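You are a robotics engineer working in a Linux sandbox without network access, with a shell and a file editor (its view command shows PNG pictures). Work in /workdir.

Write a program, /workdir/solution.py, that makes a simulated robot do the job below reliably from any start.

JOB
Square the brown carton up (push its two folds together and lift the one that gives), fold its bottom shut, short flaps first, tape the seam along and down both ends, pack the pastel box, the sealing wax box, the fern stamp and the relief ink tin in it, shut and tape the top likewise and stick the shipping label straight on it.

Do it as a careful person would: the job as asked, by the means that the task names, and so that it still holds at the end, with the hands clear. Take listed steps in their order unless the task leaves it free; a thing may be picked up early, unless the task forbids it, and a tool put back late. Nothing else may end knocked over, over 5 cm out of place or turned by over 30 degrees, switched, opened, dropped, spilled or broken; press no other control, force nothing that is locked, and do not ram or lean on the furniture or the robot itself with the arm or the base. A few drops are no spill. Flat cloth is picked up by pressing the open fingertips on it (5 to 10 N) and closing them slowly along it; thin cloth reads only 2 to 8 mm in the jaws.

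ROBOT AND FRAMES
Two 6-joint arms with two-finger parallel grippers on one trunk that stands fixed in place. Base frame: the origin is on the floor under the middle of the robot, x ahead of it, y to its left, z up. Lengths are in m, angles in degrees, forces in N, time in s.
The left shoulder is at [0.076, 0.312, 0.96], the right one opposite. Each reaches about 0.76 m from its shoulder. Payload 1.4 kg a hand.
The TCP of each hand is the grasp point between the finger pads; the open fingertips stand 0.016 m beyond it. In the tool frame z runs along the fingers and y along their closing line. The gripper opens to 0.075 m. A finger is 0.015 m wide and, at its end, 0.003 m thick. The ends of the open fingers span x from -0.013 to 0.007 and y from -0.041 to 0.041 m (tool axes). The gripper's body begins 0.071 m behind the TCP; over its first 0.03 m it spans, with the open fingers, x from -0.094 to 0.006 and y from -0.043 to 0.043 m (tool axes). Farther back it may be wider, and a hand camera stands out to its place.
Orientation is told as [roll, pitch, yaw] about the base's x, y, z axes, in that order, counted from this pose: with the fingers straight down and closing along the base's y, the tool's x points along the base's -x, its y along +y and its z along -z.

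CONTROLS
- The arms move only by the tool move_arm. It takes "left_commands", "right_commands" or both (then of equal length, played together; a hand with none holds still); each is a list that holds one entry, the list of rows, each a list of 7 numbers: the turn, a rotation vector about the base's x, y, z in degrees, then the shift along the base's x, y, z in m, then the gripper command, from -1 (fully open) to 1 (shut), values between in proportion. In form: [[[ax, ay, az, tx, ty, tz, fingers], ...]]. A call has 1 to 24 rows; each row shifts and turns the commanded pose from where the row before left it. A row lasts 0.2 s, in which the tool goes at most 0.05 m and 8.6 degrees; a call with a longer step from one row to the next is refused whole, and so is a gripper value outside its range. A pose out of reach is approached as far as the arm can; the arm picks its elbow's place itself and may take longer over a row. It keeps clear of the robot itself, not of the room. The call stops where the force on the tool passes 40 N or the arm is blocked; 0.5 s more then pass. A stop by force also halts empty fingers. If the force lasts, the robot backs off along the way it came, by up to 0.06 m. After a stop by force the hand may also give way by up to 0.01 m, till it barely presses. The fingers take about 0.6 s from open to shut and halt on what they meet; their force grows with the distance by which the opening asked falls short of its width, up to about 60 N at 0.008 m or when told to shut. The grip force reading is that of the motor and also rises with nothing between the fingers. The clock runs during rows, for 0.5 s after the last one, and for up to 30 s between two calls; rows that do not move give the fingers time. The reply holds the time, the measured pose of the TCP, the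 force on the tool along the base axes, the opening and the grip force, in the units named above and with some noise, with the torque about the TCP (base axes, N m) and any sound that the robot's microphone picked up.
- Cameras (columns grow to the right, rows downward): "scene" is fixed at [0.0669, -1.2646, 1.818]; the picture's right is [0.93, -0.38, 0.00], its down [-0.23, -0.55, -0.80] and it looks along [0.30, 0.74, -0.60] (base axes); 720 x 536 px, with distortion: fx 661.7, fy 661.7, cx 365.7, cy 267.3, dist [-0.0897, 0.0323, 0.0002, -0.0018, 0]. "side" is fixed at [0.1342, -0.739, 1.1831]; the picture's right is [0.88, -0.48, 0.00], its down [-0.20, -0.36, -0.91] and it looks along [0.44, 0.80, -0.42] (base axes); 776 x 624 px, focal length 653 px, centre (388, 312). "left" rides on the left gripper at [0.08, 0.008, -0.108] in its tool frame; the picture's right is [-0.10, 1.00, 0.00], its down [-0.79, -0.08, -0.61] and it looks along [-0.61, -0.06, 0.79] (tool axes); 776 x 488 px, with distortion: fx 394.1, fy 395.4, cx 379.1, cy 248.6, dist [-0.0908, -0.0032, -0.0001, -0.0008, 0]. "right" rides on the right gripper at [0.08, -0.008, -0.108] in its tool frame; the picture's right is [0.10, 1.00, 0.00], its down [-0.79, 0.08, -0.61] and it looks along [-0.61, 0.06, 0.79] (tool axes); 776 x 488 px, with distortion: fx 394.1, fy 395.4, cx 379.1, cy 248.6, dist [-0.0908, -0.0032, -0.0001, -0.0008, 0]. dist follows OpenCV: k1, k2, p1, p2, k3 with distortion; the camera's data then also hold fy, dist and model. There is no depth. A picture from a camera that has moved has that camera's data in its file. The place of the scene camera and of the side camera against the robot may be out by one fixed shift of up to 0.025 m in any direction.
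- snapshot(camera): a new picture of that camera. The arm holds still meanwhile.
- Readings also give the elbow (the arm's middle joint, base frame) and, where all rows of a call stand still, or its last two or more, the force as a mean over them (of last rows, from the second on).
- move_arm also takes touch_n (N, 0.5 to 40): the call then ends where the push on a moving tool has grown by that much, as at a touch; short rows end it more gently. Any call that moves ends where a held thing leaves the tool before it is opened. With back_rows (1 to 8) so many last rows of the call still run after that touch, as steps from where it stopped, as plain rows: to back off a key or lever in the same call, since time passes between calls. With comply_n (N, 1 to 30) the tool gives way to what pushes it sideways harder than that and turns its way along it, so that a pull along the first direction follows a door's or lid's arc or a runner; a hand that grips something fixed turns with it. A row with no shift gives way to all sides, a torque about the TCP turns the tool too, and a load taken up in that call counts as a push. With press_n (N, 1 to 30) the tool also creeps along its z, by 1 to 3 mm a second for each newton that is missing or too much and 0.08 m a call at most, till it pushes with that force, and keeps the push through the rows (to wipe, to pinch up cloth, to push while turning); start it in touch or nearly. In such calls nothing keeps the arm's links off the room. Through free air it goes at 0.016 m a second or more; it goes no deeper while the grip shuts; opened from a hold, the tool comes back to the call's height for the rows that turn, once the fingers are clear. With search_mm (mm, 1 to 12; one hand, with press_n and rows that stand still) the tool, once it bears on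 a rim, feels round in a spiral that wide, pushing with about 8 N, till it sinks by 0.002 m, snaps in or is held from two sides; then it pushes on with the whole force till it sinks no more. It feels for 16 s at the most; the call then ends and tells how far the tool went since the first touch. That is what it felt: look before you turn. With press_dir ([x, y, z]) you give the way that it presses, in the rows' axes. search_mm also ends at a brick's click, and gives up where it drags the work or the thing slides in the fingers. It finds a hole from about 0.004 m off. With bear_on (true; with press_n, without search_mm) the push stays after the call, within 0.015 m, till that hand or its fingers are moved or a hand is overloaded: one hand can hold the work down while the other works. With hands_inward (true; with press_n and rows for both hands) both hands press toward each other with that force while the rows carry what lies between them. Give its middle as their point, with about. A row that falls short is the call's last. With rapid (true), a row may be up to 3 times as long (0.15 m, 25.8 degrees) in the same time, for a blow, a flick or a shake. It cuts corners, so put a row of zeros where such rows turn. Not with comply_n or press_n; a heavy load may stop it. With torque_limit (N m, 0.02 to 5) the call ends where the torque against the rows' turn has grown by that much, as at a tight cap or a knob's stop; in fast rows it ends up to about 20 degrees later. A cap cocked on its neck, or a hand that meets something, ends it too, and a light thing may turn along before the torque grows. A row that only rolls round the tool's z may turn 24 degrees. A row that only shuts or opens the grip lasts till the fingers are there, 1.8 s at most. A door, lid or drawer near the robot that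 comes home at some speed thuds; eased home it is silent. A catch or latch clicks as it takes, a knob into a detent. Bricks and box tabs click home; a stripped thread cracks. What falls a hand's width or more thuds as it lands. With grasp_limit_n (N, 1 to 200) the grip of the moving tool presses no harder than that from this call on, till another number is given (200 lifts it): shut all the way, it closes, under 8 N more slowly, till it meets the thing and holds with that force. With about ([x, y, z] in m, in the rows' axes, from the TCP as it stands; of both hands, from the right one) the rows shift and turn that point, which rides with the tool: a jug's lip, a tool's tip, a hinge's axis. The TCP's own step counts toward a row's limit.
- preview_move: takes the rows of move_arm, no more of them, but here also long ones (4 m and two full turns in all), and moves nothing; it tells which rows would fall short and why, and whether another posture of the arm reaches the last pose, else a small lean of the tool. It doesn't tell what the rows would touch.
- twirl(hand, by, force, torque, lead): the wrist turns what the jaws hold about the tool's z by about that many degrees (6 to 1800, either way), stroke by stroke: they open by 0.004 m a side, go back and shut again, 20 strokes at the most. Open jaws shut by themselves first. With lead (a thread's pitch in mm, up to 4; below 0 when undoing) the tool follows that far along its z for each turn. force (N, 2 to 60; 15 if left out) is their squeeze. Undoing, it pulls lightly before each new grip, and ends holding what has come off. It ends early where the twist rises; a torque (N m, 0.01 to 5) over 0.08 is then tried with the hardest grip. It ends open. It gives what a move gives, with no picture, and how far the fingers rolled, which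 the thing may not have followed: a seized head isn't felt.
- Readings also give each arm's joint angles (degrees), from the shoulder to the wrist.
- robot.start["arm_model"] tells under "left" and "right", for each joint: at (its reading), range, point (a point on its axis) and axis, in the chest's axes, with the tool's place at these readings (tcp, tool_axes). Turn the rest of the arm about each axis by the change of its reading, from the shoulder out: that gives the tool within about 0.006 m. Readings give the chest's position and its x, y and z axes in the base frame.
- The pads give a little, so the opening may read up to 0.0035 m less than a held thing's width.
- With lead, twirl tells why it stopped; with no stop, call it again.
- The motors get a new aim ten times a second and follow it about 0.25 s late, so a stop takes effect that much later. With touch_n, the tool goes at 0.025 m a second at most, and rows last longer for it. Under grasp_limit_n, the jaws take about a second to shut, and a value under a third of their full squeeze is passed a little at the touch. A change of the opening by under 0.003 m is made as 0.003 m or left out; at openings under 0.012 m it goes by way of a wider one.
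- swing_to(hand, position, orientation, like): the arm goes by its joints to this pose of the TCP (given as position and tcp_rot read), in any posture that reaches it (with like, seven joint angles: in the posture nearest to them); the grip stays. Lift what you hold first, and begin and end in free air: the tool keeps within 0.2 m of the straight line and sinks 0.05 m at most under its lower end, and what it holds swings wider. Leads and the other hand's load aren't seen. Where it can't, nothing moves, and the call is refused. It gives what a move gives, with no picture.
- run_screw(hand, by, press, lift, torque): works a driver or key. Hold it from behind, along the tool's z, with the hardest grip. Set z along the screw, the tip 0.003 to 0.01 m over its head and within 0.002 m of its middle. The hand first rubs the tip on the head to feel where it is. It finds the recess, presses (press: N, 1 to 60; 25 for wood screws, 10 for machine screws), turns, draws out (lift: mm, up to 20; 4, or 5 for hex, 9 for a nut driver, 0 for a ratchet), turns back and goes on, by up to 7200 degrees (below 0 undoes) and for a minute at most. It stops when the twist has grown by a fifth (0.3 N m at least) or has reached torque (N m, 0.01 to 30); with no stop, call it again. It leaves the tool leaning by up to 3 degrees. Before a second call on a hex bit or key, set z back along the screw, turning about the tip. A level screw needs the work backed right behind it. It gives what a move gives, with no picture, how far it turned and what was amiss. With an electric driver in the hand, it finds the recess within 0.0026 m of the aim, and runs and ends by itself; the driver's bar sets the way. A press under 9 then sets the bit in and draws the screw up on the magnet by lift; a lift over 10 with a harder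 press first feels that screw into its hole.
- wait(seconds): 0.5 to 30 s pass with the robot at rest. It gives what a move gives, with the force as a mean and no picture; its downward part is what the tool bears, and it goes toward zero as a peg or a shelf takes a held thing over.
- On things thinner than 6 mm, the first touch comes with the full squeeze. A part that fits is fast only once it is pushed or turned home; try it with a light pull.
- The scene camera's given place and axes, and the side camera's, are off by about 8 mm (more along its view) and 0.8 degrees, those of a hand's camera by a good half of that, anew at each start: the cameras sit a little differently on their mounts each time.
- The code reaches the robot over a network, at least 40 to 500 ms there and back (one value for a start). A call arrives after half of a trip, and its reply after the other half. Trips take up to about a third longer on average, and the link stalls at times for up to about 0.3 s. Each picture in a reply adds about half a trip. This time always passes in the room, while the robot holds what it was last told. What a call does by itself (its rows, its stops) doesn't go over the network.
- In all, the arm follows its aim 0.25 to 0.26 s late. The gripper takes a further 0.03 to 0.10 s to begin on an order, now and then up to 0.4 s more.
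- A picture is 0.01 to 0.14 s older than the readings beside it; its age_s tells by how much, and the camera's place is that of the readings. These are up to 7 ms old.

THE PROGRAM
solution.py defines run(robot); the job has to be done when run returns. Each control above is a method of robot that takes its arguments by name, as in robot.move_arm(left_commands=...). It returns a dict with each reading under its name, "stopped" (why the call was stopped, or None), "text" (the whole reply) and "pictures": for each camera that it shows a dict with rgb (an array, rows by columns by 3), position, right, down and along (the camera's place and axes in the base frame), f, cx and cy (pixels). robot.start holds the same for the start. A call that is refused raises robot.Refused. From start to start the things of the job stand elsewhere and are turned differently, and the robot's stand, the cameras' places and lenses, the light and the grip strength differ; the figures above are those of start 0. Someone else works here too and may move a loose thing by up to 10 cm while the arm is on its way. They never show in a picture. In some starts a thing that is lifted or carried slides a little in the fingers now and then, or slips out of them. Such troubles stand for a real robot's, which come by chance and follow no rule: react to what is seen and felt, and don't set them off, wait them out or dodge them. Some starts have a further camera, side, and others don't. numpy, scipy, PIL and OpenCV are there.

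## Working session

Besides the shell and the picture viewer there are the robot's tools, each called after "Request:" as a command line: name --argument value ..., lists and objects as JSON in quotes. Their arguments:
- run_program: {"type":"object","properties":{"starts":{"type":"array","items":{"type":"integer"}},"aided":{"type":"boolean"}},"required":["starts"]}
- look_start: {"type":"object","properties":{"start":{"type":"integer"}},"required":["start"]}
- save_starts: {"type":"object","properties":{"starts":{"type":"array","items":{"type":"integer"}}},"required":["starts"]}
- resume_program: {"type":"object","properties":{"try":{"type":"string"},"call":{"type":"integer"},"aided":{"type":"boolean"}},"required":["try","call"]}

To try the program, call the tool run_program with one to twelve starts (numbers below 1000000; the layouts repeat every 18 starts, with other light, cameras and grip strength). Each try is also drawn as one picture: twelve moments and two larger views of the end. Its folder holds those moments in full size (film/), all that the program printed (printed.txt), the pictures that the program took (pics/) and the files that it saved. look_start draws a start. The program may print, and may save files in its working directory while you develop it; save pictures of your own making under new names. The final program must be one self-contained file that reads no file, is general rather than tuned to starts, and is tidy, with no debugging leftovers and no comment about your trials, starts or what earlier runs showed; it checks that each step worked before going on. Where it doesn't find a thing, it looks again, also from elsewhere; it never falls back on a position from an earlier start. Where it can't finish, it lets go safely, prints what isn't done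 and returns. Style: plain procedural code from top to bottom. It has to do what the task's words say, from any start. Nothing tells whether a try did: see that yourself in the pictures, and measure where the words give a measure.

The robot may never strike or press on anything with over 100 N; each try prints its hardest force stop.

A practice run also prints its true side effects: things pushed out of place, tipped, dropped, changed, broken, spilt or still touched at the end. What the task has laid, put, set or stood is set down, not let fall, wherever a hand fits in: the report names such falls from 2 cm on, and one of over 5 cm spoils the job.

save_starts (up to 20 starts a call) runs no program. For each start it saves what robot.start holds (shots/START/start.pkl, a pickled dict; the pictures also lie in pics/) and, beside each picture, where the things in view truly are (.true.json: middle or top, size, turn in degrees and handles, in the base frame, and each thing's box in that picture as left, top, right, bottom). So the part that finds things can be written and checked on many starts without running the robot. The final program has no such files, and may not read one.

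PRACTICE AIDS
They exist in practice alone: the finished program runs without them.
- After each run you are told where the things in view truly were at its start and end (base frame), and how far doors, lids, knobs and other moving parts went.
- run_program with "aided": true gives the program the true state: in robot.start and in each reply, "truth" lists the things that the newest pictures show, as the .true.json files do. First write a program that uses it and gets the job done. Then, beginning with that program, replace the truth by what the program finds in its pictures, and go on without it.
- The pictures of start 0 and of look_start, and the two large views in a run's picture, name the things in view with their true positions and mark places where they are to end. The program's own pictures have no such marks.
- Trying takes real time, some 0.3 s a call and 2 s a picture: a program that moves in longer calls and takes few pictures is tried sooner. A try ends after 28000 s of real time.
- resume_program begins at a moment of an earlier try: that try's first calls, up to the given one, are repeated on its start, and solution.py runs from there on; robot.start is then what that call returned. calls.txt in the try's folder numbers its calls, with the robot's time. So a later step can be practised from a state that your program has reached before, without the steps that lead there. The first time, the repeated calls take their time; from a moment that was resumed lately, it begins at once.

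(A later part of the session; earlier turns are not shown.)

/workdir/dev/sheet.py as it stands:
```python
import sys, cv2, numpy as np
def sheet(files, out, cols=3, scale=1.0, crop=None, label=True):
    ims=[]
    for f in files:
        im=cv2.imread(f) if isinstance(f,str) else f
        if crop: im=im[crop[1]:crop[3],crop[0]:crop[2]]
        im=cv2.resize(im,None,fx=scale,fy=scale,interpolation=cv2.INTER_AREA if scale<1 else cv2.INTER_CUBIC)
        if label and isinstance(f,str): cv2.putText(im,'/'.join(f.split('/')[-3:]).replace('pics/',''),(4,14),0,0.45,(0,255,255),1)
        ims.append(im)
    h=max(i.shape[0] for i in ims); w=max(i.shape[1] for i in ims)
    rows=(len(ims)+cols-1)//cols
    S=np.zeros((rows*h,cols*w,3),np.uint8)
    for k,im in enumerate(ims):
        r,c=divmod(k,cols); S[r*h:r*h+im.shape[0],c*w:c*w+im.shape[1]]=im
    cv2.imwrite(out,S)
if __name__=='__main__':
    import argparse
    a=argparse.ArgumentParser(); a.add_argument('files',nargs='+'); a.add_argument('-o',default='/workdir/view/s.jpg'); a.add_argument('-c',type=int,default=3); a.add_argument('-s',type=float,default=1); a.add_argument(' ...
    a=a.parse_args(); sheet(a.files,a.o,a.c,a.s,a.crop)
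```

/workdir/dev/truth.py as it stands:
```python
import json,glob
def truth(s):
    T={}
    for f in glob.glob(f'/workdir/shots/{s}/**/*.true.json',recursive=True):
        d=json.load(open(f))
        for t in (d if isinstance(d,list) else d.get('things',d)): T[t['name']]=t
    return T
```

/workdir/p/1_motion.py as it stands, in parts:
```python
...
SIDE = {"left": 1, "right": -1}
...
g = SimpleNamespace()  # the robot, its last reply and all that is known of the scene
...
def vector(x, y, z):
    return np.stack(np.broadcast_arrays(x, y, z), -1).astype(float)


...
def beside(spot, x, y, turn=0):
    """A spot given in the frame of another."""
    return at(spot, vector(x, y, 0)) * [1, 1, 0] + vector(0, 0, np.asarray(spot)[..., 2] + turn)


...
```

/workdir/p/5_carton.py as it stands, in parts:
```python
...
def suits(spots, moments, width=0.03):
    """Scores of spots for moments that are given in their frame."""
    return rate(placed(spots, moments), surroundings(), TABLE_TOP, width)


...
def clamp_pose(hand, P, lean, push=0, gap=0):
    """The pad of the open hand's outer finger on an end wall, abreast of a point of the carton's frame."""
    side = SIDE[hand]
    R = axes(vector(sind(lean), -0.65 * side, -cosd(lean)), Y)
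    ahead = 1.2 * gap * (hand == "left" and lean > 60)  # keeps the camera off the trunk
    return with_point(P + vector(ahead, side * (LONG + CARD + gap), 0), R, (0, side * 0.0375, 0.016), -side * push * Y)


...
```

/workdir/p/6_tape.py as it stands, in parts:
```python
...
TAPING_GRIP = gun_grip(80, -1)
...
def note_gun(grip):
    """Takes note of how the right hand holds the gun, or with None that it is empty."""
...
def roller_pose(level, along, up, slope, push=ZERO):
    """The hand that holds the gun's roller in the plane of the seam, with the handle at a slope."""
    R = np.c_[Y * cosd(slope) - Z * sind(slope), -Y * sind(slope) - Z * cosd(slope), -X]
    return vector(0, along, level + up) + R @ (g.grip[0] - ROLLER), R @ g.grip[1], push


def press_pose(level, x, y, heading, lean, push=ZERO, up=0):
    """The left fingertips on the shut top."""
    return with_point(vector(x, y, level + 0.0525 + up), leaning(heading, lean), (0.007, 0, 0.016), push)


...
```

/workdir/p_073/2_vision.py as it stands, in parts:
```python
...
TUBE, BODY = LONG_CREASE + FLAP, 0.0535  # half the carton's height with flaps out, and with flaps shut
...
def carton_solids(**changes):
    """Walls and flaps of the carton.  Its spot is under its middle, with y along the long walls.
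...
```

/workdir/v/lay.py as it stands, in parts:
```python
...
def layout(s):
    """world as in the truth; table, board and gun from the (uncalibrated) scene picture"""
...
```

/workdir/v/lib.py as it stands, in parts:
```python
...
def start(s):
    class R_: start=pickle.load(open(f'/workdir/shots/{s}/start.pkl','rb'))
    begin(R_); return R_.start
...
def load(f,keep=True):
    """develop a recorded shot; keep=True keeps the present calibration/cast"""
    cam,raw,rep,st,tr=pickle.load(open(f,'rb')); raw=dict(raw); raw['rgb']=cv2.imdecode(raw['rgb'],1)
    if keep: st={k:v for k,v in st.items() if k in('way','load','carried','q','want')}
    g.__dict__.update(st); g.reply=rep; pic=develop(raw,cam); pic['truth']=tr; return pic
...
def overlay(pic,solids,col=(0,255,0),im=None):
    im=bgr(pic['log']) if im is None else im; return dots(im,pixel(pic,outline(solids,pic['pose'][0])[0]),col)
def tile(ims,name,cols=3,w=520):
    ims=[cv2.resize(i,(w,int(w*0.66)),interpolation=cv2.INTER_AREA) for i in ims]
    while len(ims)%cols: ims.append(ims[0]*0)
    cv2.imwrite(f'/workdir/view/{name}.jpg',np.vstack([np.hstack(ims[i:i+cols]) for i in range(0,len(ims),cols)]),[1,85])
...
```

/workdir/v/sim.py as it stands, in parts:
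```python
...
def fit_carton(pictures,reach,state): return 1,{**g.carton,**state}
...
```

```bash
cd /workdir; sed -n '/== 14 tape_seam/,$p' runs/073_start5/log.txt | grep -v -E "^ +(File|return|\^|~|shot)" | cut -c1-170 | sed -n '52,120p'
```

```text
t621.8 L 466,-4,944 e-2,-2,9/2 F0,0,-2 m21  | c468,-30,841 psi19 th87 bb26 fb59 rb104
t622.9 L 472,-11,941 e5,0,25/4 F0,-3,-4 m22  | c474,-31,841 psi16 th87 bb28 fb60 rb105
t623.7 L 468,-14,936 e2,-3,19/3 F1,-3,-7 m22  | c477,-32,841 psi15 th87 bb35 fb60 rb106
t624.6 L 468,-14,934 e2,-3,18/3 F1,-4,-9 m22 
t625.4 L 469,-14,932 e2,-3,16/3 F1,-4,-12 m22  | c480,-32,841 psi15 th88 bb38 fb59 rb106
t627.0 L 469,-14,921 e3,-3,17/3 F2,-4,-19 m22  | c485,-32,841 psi15 th88 bb41 fb60 ft-3 rb107
t632.3 R 444,-107,1058 e50,-62,-29/21 F-11,1,5 m45 w22.2  | c480,-29,841 psi13 th87 bb62 fb68 rb126
      roller -31,30,29 true -7,-45,30
t636.9 R 393,-52,1046 e69,-96,-16/30 F-27,3,15 m42 w22.2  | c456,-27,844 psi7 th87 bb64 fb68 ft8 rb144
      roller -44,45,52 true -6,-60,18
   TEXT ['stopped in row 8 (right hand): the arm was blocked; the commanded pose is now the measured one']
t639.7 R 391,-41,1040 e0,0,0/0 F1,0,-6 m42 w22.0  | c456,-24,841 psi5 th87 bb50 fb59 rb152
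FAIL Traceback (most recent call last):
    go(convert(left), convert(right), **options)
    try: _go(left, right, **k)
    send(commands, **options)
    raise Trouble("an arm fell short of its way: " + str(g.reply["stopped"] or "out of reach"))
<run_path>.Trouble: an arm fell short of its way: stopped in row 8 (right hand): the arm was blocked; the commanded pose is now the measured one

RETRY tape_seam an arm fell short of its way: stopped in row 8 (right hand): the arm was blocked; the commanded pose is now the measured one
   TEXT ['left hand out of reach, approached as far as the arm can: row 4 (row 4: joint 4 at its end (1 is at the shoulder); short by 0.011 m and 3.0 degrees)']
t641.1 L 431,-23,1034 e7,-16,102/14 F163,-147,-216 m10  | c456,-19,841 psi6 th87 bb36 fb60 rb152
t642.4 L 436,-22,1032 e11,-15,100/14 F166,-149,-212 m10 w11.8  | c454,-17,841 psi6 th87 bb36 fb60 rb152
   TEXT ['left hand out of reach, approached as far as the arm can: row 1 (row 1: joint 4 at its end (1 is at the shoulder); short by 0.013 m and 2.0 degrees)']
t643.8 L 436,-21,1032 e0,0,0/0 F-1,0,1 m-0 w11.8  | c454,-17,841 psi6 th87 bb36 fb61 rb152
t644.8 R 394,-36,1041 e2,0,1/0 F-2,0,1 m44 w22.0  | c454,-15,841 psi6 th87 bb36 fb61 rb152
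t646.8 R 365,-56,1086 e3,10,3/4 F-7,-2,5 m42 w22.0  | c436,-20,841 psi-3 th87 bb36 fb44 rb94
   SWING right
t648.7 R 362,-64,1087 e0,2,3/2 F0,-1,0 m42 w22.0  | c436,-20,841 psi-3 th87 bb36 fb44 rb95
t650.3 R 319,-135,1215 e-3,0,11/2 F4,1,-3 m42 w22.0  | c430,-11,841 psi-7 th87 bb33 fb43 rb94
t658.1 R 478,-559,855 e0,0,0/0 F0,0,0 m4 w22.0 
t659.7 R 489,-557,781 e11,1,16/4 F0,0,-2 m11 w22.0 
t661.2 R 493,-554,768 e15,4,25/6 F0,0,-4 m12 w21.7 
t662.4 R 491,-554,762 e13,4,17/5 F0,-1,-7 m12 w21.7 
t664.1 R 482,-560,755 e4,-1,10/2 F0,0,-2 m12 w59.7 
t665.5 R 478,-556,820 e0,2,0/1 F0,0,-1 m8 w59.7 
== 15 tape_seam  t=665.5 real=1381
t666.6 R 478,-557,820 e0,2,0/1 F0,0,-1 m8 w59.7 
   gun fit [49] [49] [ 0.799 -0.409 -0.607]
t669.1 R 497,-556,749 e3,2,4/1 F0,0,-1 m8 w59.7 
t670.0 R 491,-558,742 e-2,0,-3/1 F0,0,-1 m8 w59.7 
t670.8 R 492,-556,739 e-2,2,-6/1 F0,0,1 m8 w59.7 
t671.6 R 493,-560,746 e0,-2,1/0 F0,0,1 m8 w59.7 
t673.7 R 494,-561,749 e1,-3,4/1 F0,0,0 m8 w21.7 
   roll shift 3.800000000000081 0.5730729
t676.0 R 494,-559,863 e2,2,-2/1 F-1,-1,1 m-3 w21.7 
   roll shift -0.3999999999998935 0.6147194
t677.2 L 429,-20,1022 e-7,1,-6/3 F3,-1,0 m3 w12.0 
t681.2 L 418,-63,975 e-10,-1,-7/4 F4,-1,-2 m31  | c431,-11,841 psi-7 th87 bb33 fb43 rb94
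   SWING left
t683.0 L 427,-62,982 e-1,0,0/1 F1,-1,-1 m31 
   fit [104   0 124] [45  0 12] 0.25
   fit [ 87   0 130] [16  0 28] 0.2
FAIL Traceback (most recent call last):
    whole = run_tape(shut_flaps())
    if locate_carton() > 0.015:
    r = _locate(*a, **k); t = true_carton(); c = g.carton; line = f"   LOCATED {ints(c['spot']*[1000,1000,1])} sq{c['square']:.0f} fl{ints(c['flaps'])} moved{r*1000:.0f}"
    raise Trouble("the carton is not where it should be")
<run_path>.Trouble: the carton is not where it should be

RETRY tape_seam the carton is not where it should be
t687.2 L 426,-61,981 e-1,0,-1/0 F0,0,0 m31 
t688.4 L 426,-61,981 e-1,0,-1/0 F0,0,0 m31 
t690.2 L 409,-43,1036 e0,0,0/0 F-1,1,1 m28 
t691.3 R 497,-561,866 e3,0,2/1 F-1,0,0 m-2 w21.7 
t693.1 R 462,-528,903 e1,0,0/1 F0,0,0 m12 w21.7 
t694.6 R 494,-561,855 e2,0,0/1 F-1,0,0 m-2 w21.7 
t696.2 R 493,-563,767 e1,-2,2/1 F0,0,0 m7 w21.7 
t697.7 R 493,-564,748 e2,-2,5/1 F0,0,0 m7 w21.7 
```

View /workdir/runs/073_start5/film.png

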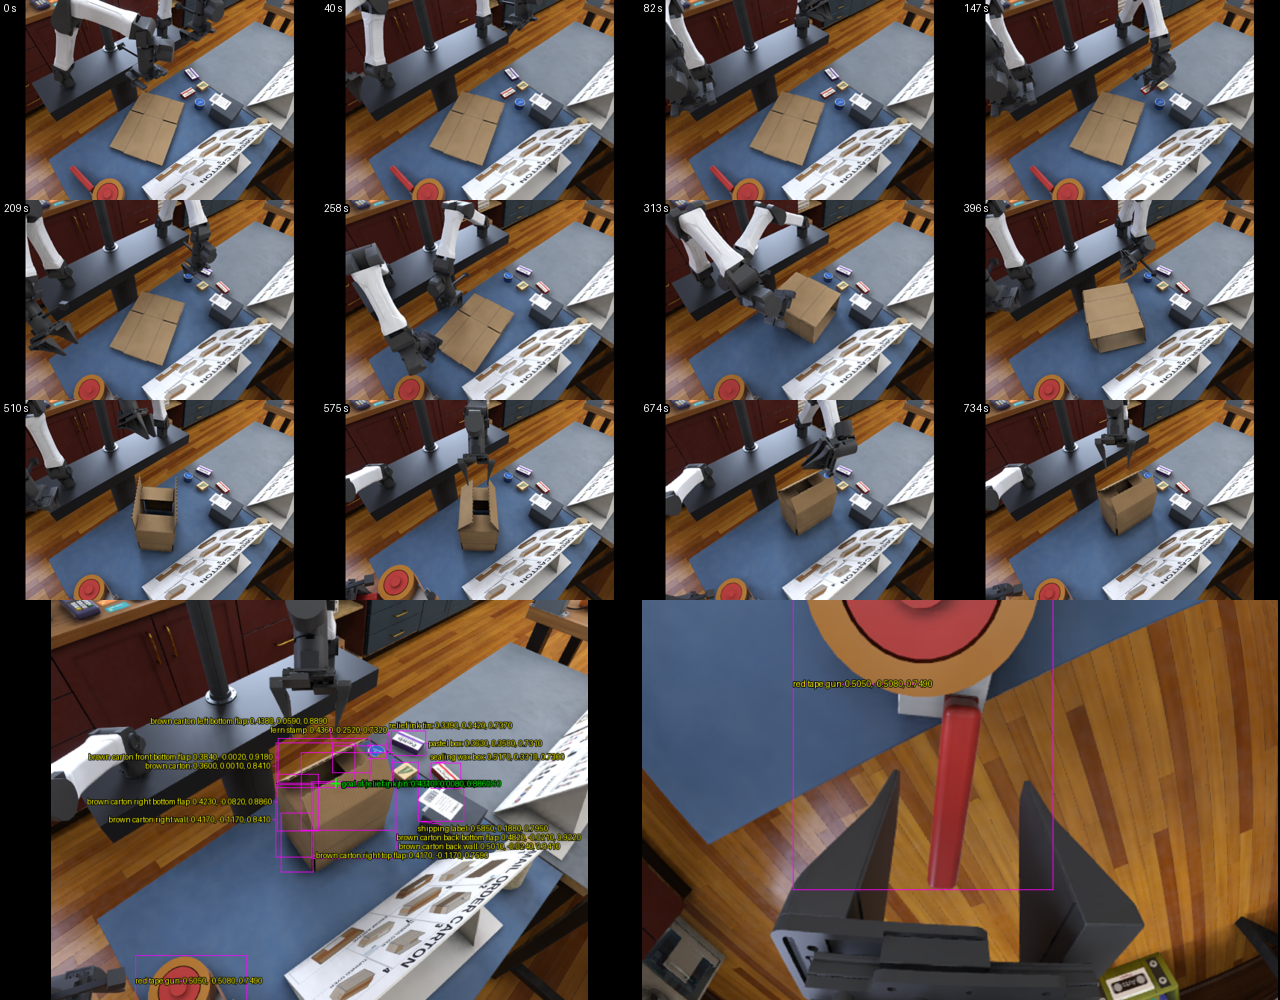

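```bash
cd /workdir; cat v/lib.py; grep -n -E "shot|LOCATED|^==" runs/073_start36/log.txt | sed -n '/== 10/,$p' | cut -c1-100
```

```text
import sys,pickle,glob,json,time,os
sys.path.insert(0,'/workdir/dev')
from truth import truth
from sheet import sheet
for f in sorted(glob.glob('/workdir/p/[1-8]*.py')): exec(compile(open(f).read(),f,'exec'))
np.set_printoptions(precision=3,suppress=True,linewidth=170)
def start(s):
    class R_: start=pickle.load(open(f'/workdir/shots/{s}/start.pkl','rb'))
    begin(R_); return R_.start
def bgr(L): return np.clip(np.exp(L)-10,0,255).astype(np.uint8)[...,::-1].copy()
def dots(im,uv,col,r=1):
    for p in np.reshape(uv,(-1,2)): cv2.circle(im,tuple(int(round(x*8)) for x in np.clip(p,-999,3000)),int(8*r),col,-1,cv2.LINE_AA,3)
    return im
def load(f,keep=True):
    """develop a recorded shot; keep=True keeps the present calibration/cast"""
    cam,raw,rep,st,tr=pickle.load(open(f,'rb')); raw=dict(raw); raw['rgb']=cv2.imdecode(raw['rgb'],1)
    if keep: st={k:v for k,v in st.items() if k in('way','load','carried','q','want')}
    g.__dict__.update(st); g.reply=rep; pic=develop(raw,cam); pic['truth']=tr; return pic
def shots(run): return sorted(glob.glob(f'/workdir/runs/{run}/shot*.pkl'))
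def overlay(pic,solids,col=(0,255,0),im=None):
    im=bgr(pic['log']) if im is None else im; return dots(im,pixel(pic,outline(solids,pic['pose'][0])[0]),col)
def tile(ims,name,cols=3,w=520):
    ims=[cv2.resize(i,(w,int(w*0.66)),interpolation=cv2.INTER_AREA) for i in ims]
    while len(ims)%cols: ims.append(ims[0]*0)
    cv2.imwrite(f'/workdir/view/{name}.jpg',np.vstack([np.hstack(ims[i:i+cols]) for i in range(0,len(ims),cols)]),[1,85])
def run_data(run):
    start(0); g.arm,g.scene_error,g.carton,g.cast,g.table=pickle.load(open(f'/workdir/runs/{run}/cal.pkl','rb')); pics=[load(f) for f in shots(run)]
    tr={}
    for p in pics[::-1]: tr.update(p['truth'])
    return pics,tr
225:== 10 fold_long_flaps  t=413.1 real=809
228:   shot 51 left
229:   shot 52 right
230:   shot 53 scene
233:   LOCATED 478,-99,45 sq87 fl-2,-3,96,91 moved0 err 0,1,-0.3 th87
256:   shot 54 left
257:   shot 55 right
258:   shot 56 scene
260:   LOCATED 494,-83,49 sq87 fl43,47,91,89 moved24 err 1,1,-0.5 th87
261:== 11 tape_seam  t=464.3 real=907
264:   shot 57 right
268:   shot 58 right
271:   shot 59 right
274:   shot 60 left
275:   shot 61 right
276:   shot 62 scene
279:   LOCATED 495,-81,49 sq87 fl40,47,91,89 moved2 err 1,3,-0.4 th87
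314:== 12 tape_seam  t=527.8 real=1042
317:   shot 63 right
321:   shot 64 right
324:   shot 65 right
327:   shot 66 left
328:   shot 67 right
329:   shot 68 scene
332:   LOCATED 501,-72,47 sq87 fl89,93,90,90 moved12 err 1,2,-0.1 th87
366:== 13 tape_seam  t=574.0 real=1157
368:   shot 69 right
373:   shot 70 right
376:   shot 71 right
379:   shot 72 left
380:   shot 73 right
381:   shot 74 scene
384:   LOCATED 513,-59,43 sq88 fl88,91,90,90 moved19 err 1,2,0.0 th88
```

```bash
cd /workdir; cat > /tmp/t1.py <<'E'
exec(open('/workdir/v/lib.py').read()); log=lambda *a:None
start(0); ims=[]
for run,nos in (('073_start36',(54,55,56)),('073_start36',(60,61,62)),('073_start36',(66,67,68))):
    pics=[load(f'/workdir/runs/{run}/shot{n:03d}.pkl',False) for n in nos]
    tr=pics[0]['truth']; true=[tr[f'brown carton {k} bottom flap']['now'] for k in ('front','back')]
    res=[]
    for longs in ((48,48),(48,24),(24,48),(90,90),(90,24),(0,0)):
        t=time.time(); sh,c=fit_carton(pics,0.04,{'flaps':np.r_[longs,90.,90]}); res.append((sh,c)); print(run,nos[0],true,longs,round(sh,2),c['flaps'].round(),c['spot'],round(time.time()-t,1))
    c=max(res,key=lambda r:r[0])[1]
    ims+=[overlay(p,carton_solids(**c)) for p in pics]
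tile(ims,'t')
E
python3 /tmp/t1.py
```

```text
073_start36 54 [39.7, 25.1] (48, 48) 0.79 [43. 47. 91. 89.] [ 0.494 -0.083 48.502] 1.2
073_start36 54 [39.7, 25.1] (48, 24) 0.88 [43. 29. 91. 89.] [ 0.494 -0.083 48.547] 1.1
073_start36 54 [39.7, 25.1] (24, 48) 0.73 [24. 47. 91. 89.] [ 0.494 -0.083 48.535] 1.1
073_start36 54 [39.7, 25.1] (90, 90) 0.81 [90. 91. 91. 90.] [ 0.494 -0.083 48.66 ] 1.0
073_start36 54 [39.7, 25.1] (90, 24) 0.84 [90. 28. 91. 89.] [ 0.494 -0.083 48.58 ] 1.1
073_start36 54 [39.7, 25.1] (0, 0) 0.57 [ 0.  0. 91. 89.] [ 0.493 -0.084 49.073] 1.6
073_start36 60 [39.7, 25.1] (48, 48) 0.53 [45. 47. 90. 90.] [ 0.495 -0.081 48.524] 1.4
073_start36 60 [39.7, 25.1] (48, 24) 0.84 [45. 26. 90. 90.] [ 0.495 -0.081 48.596] 1.2
073_start36 60 [39.7, 25.1] (24, 48) 0.51 [26. 43. 90. 90.] [ 0.499 -0.072 52.792] 1.3
073_start36 60 [39.7, 25.1] (90, 90) 0.64 [93. 92. 90. 90.] [ 0.495 -0.081 48.609] 1.0
073_start36 60 [39.7, 25.1] (90, 24) 0.84 [93. 26. 90. 90.] [ 0.495 -0.081 48.615] 1.0
073_start36 60 [39.7, 25.1] (0, 0) 0.64 [ 2.  1. 90. 90.] [ 0.493 -0.085 47.967] 1.1
073_start36 66 [52.2, 24.8] (48, 48) 0.6 [51. 47. 90. 90.] [ 0.502 -0.072 46.702] 1.0
073_start36 66 [52.2, 24.8] (48, 24) 0.92 [51. 28. 90. 90.] [ 0.502 -0.072 46.717] 0.9
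073_start36 66 [52.2, 24.8] (24, 48) 0.38 [30. 47. 91. 90.] [ 0.51  -0.062 58.082] 1.1
073_start36 66 [52.2, 24.8] (90, 90) 0.64 [89. 93. 90. 90.] [ 0.501 -0.072 46.62 ] 1.0
073_start36 66 [52.2, 24.8] (90, 24) 0.87 [94. 28. 90. 90.] [ 0.502 -0.072 46.737] 0.9
073_start36 66 [52.2, 24.8] (0, 0) 0.58 [ 2. -7. 90. 90.] [ 0.5   -0.075 46.359] 1.0
```

View /workdir/view/t.jpg

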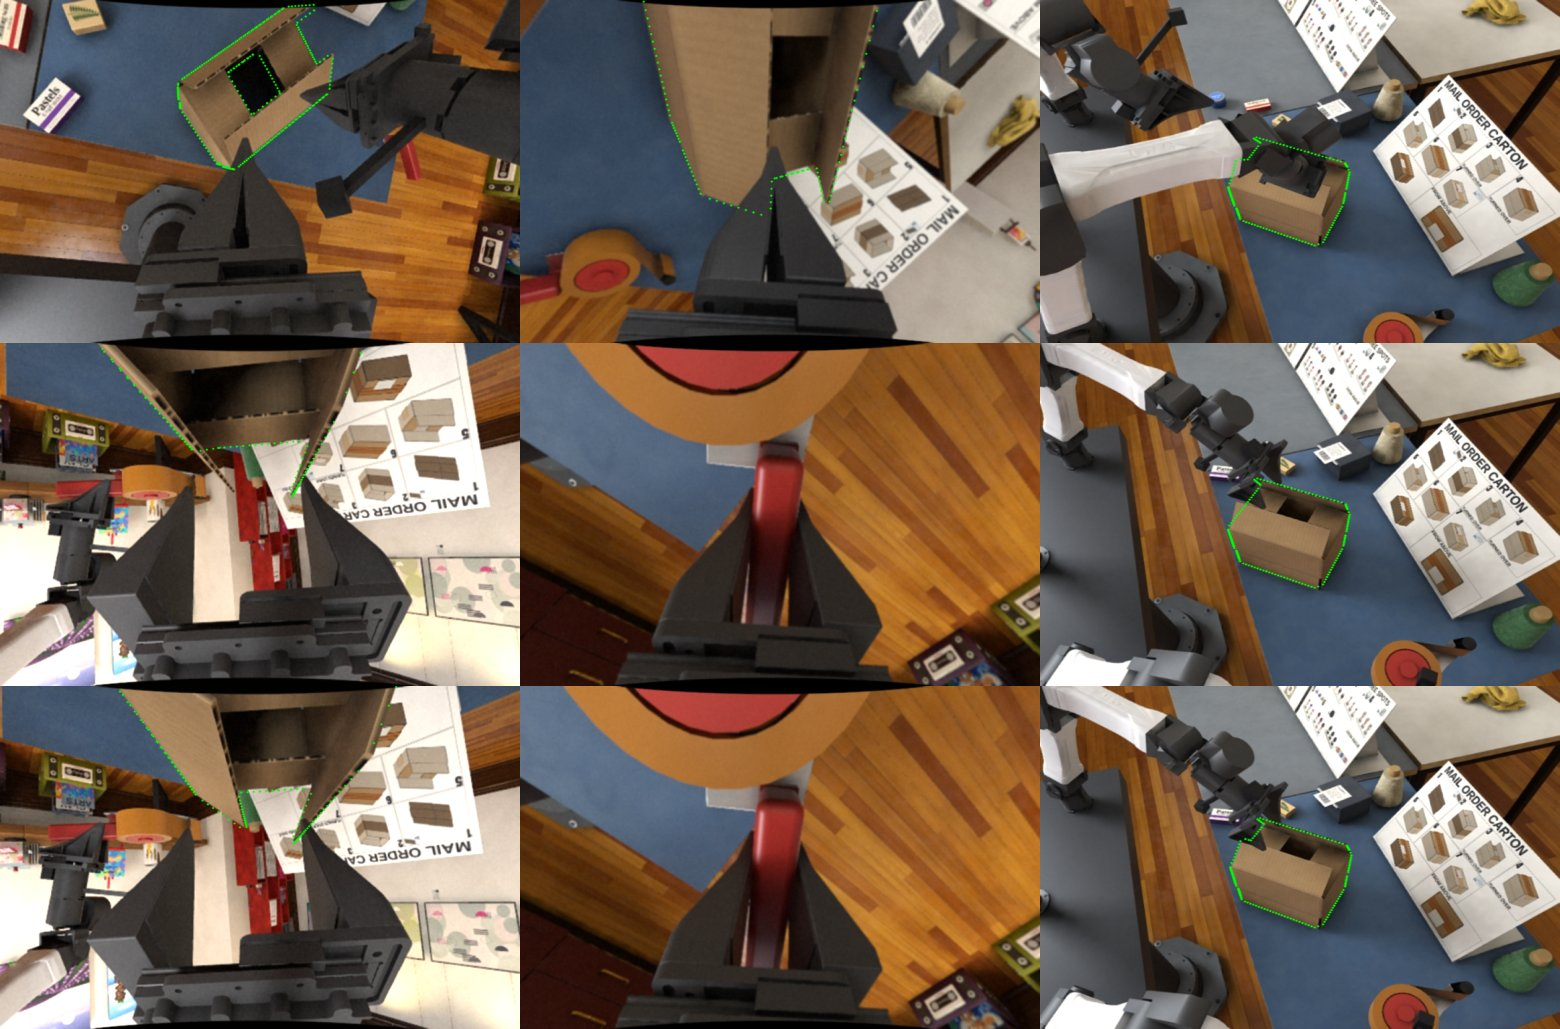

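```bash
cd /workdir; cat > /tmp/t1.py <<'E'
exec(open('/workdir/v/lay.py').read())
layout(0); g.goods={}; g.gun=None; g.board=beside(g.board,0.3,0); g.feeder=beside(g.feeder,0.3,0)
note_gun(TAPING_GRIP)
for foot in (0,90):
  level=BODY if foot else TUBE
  first, second = press_pose(level, 0, 0.04, -90, 48), press_pose(level, 0.053, 0.045, -146, 72)
  st=((first, -0.15, 0.03, 56),(first, -0.135, 0, 52), (first, -0.03, 0.063, 70), (second, 0.087, 0.063, 98), (second, 0.128, 0.037, 144),
            (second, 0.119, 0.002, 143), (second, 0.15, 0.1, 115))
  for yaw in (35,45,55):
    print('foot',foot,'yaw',yaw,'  y=',np.arange(-0.24,0.01,0.03))
    for x in np.arange(0.40,0.51,0.02):
        row=[]
        for y in np.arange(-0.24,0.01,0.03):
            sp=np.array([x,y,yaw]); sc={}
            for i,(l,*s) in enumerate(st):
                sc[f'r{i}']=suits(sp,[{'right':roller_pose(level,*s)}],0.02)
            sc['l1']=suits(sp,[{'left':first}],0.04); sc['l2']=suits(sp,[{'left':second}],0.0)
            sc['b']=suits(sp,[{'left':l,'right':roller_pose(level,*s)} for l,*s in st],0.02)+0.01
            if not foot: sc['tp']=suits(sp,[{h:clamp_pose(h,vector(-0.0483,0,TUBE+0.028),70) for h in SIDE}],0.075)
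            k=min(sc,key=sc.get); row.append(f'{sc[k]:4.0f}{k:2s}' if sc[k]<9.9 else '   .  ')
        print(f'  {x:.2f}',*row)
E
python3 /tmp/t1.py
```

```text
foot 0 yaw 35   y= [-0.24 -0.21 -0.18 -0.15 -0.12 -0.09 -0.06 -0.03  0.  ]
  0.40  -23tp  -23tp  -23tp  -23tp  -23tp  -23tp  -23tp  -23tp  -26b 
  0.42  -17tp  -17tp  -17tp  -17tp  -17tp  -17tp  -17tp  -19b   -22b 
  0.44  -17tp  -17tp  -17tp  -17tp  -17tp  -17tp  -18b   -28b   -27b 
  0.46  -23l2  -17tp  -17tp  -17tp  -17tp  -17tp  -17tp  -23b   -32b 
  0.48  -23l2  -23l2  -23l2  -23l2  -23l2  -23l2  -23l2  -25l2  -32l2
  0.50  -23l2  -23l2  -23l2  -23l2  -23l2  -23l2  -23l2  -26l2  -33l2
foot 0 yaw 45   y= [-0.24 -0.21 -0.18 -0.15 -0.12 -0.09 -0.06 -0.03  0.  ]
  0.40  -23tp  -23tp  -21tp  -21tp  -21tp  -21tp  -21tp  -21tp  -21tp
  0.42  -23tp  -23tp  -17tp  -17tp  -17tp  -17tp  -17tp  -17tp  -17tp
  0.44  -23r0  -17tp  -17tp  -17tp  -17tp  -17tp  -17tp  -17tp  -17tp
  0.46  -23r1  -23r0  -17tp  -17tp  -17tp  -17tp  -17tp  -17tp  -17tp
  0.48  -23r1  -23r1  -23r0  -17tp  -17tp  -17tp  -17tp  -17tp  -17tp
  0.50  -27tp  -23r1  -24r1  -23r0  -17tp  -17tp  -17tp  -17tp  -17tp
foot 0 yaw 55   y= [-0.24 -0.21 -0.18 -0.15 -0.12 -0.09 -0.06 -0.03  0.  ]
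  0.40  -33tp  -32tp  -31tp  -31tp  -21tp  -19tp  -19tp  -19tp  -19tp
  0.42  -33tp  -28tp  -27tp  -26tp  -17tp  -17tp  -17tp  -17tp  -17tp
  0.44  -38tp  -29tp  -23r1  -23r0  -17tp  -17tp  -17tp  -17tp  -17tp
  0.46  -51tp  -36tp  -25tp  -23r1  -24r1  -23r0  -18r0  -17tp  -17tp
  0.48  -50tp  -46tp  -33tp  -23r1  -24r1  -24r1  -24r1  -24r1  -24r1
  0.50  -49tp  -45tp  -41tp  -30tp  -24r1  -24r1  -24r1  -24r1  -24r1
foot 90 yaw 35   y= [-0.24 -0.21 -0.18 -0.15 -0.12 -0.09 -0.06 -0.03  0.  ]
  0.40  -11r4  -11r4  -11r4  -11r4  -11r4  -11r4  -11r4  -11r4  -17b 
  0.42   -2r4   -2r4   -2r4   -2r4   -2r4   -2r4   -2r4   -6b   -16b 
  0.44    0l2    6l2    6b     6b     6b     6b     0b   -10b   -18b 
  0.46  -14l2   -5l2   -0l2    2l2    3l2   -2b   -10b   -16b   -25b 
  0.48  -23l2  -23l2  -20l2  -13l2  -12l2  -13l2  -20b   -23l2  -27b 
  0.50  -23l2  -23l2  -23l2  -23l2  -23l2  -23l2  -23l2  -23l2  -26b 
foot 90 yaw 45   y= [-0.24 -0.21 -0.18 -0.15 -0.12 -0.09 -0.06 -0.03  0.  ]
  0.40  -17r5  -17r5  -17r5  -17r5  -17r5  -17r5  -17r5  -17r5  -17r5
  0.42  -10r4  -10r4  -10r4  -10r4  -10r4  -10r4  -10r4  -10r4  -10r4
  0.44   -7r0   -5r5   -5r5   -5r5   -5r5   -5r5   -5r5   -5r5   -5r5
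  0.46  -23r0   -5r0    2r5    2r5    2r5    2r5    2r5    2r5    2r5
  0.48  -23r1  -24r0   -7r0    1r0    6r0    6b     6b     6b     4b 
  0.50  -24r1  -24r1  -24r1  -12r0   -4r0    1r0    4r0    6b     3b 
foot 90 yaw 55   y= [-0.24 -0.21 -0.18 -0.15 -0.12 -0.09 -0.06 -0.03  0.  ]
  0.40  -23r0  -21r5  -21r5  -21r5  -21r5  -21r5  -21r5  -21r5  -21r5
  0.42  -23r1  -23r1  -13r4  -13r4  -13r4  -13r4  -13r4  -13r4  -13r4
  0.44  -23r1  -23r1  -23r0   -9r0   -8r5   -8r5   -8r5   -8r5   -8r5
  0.46  -23r1  -23r1  -23r1  -24r1  -18r0   -8r0   -6r5   -6r5   -6r5
  0.48  -23r1  -23r1  -23r1  -24r1  -24r1  -24r1  -24r0  -21r0  -16r0
  0.50  -23r1  -23r1  -23r1  -24r1  -24r1  -24r1  -24r1  -24r1  -24r1
```

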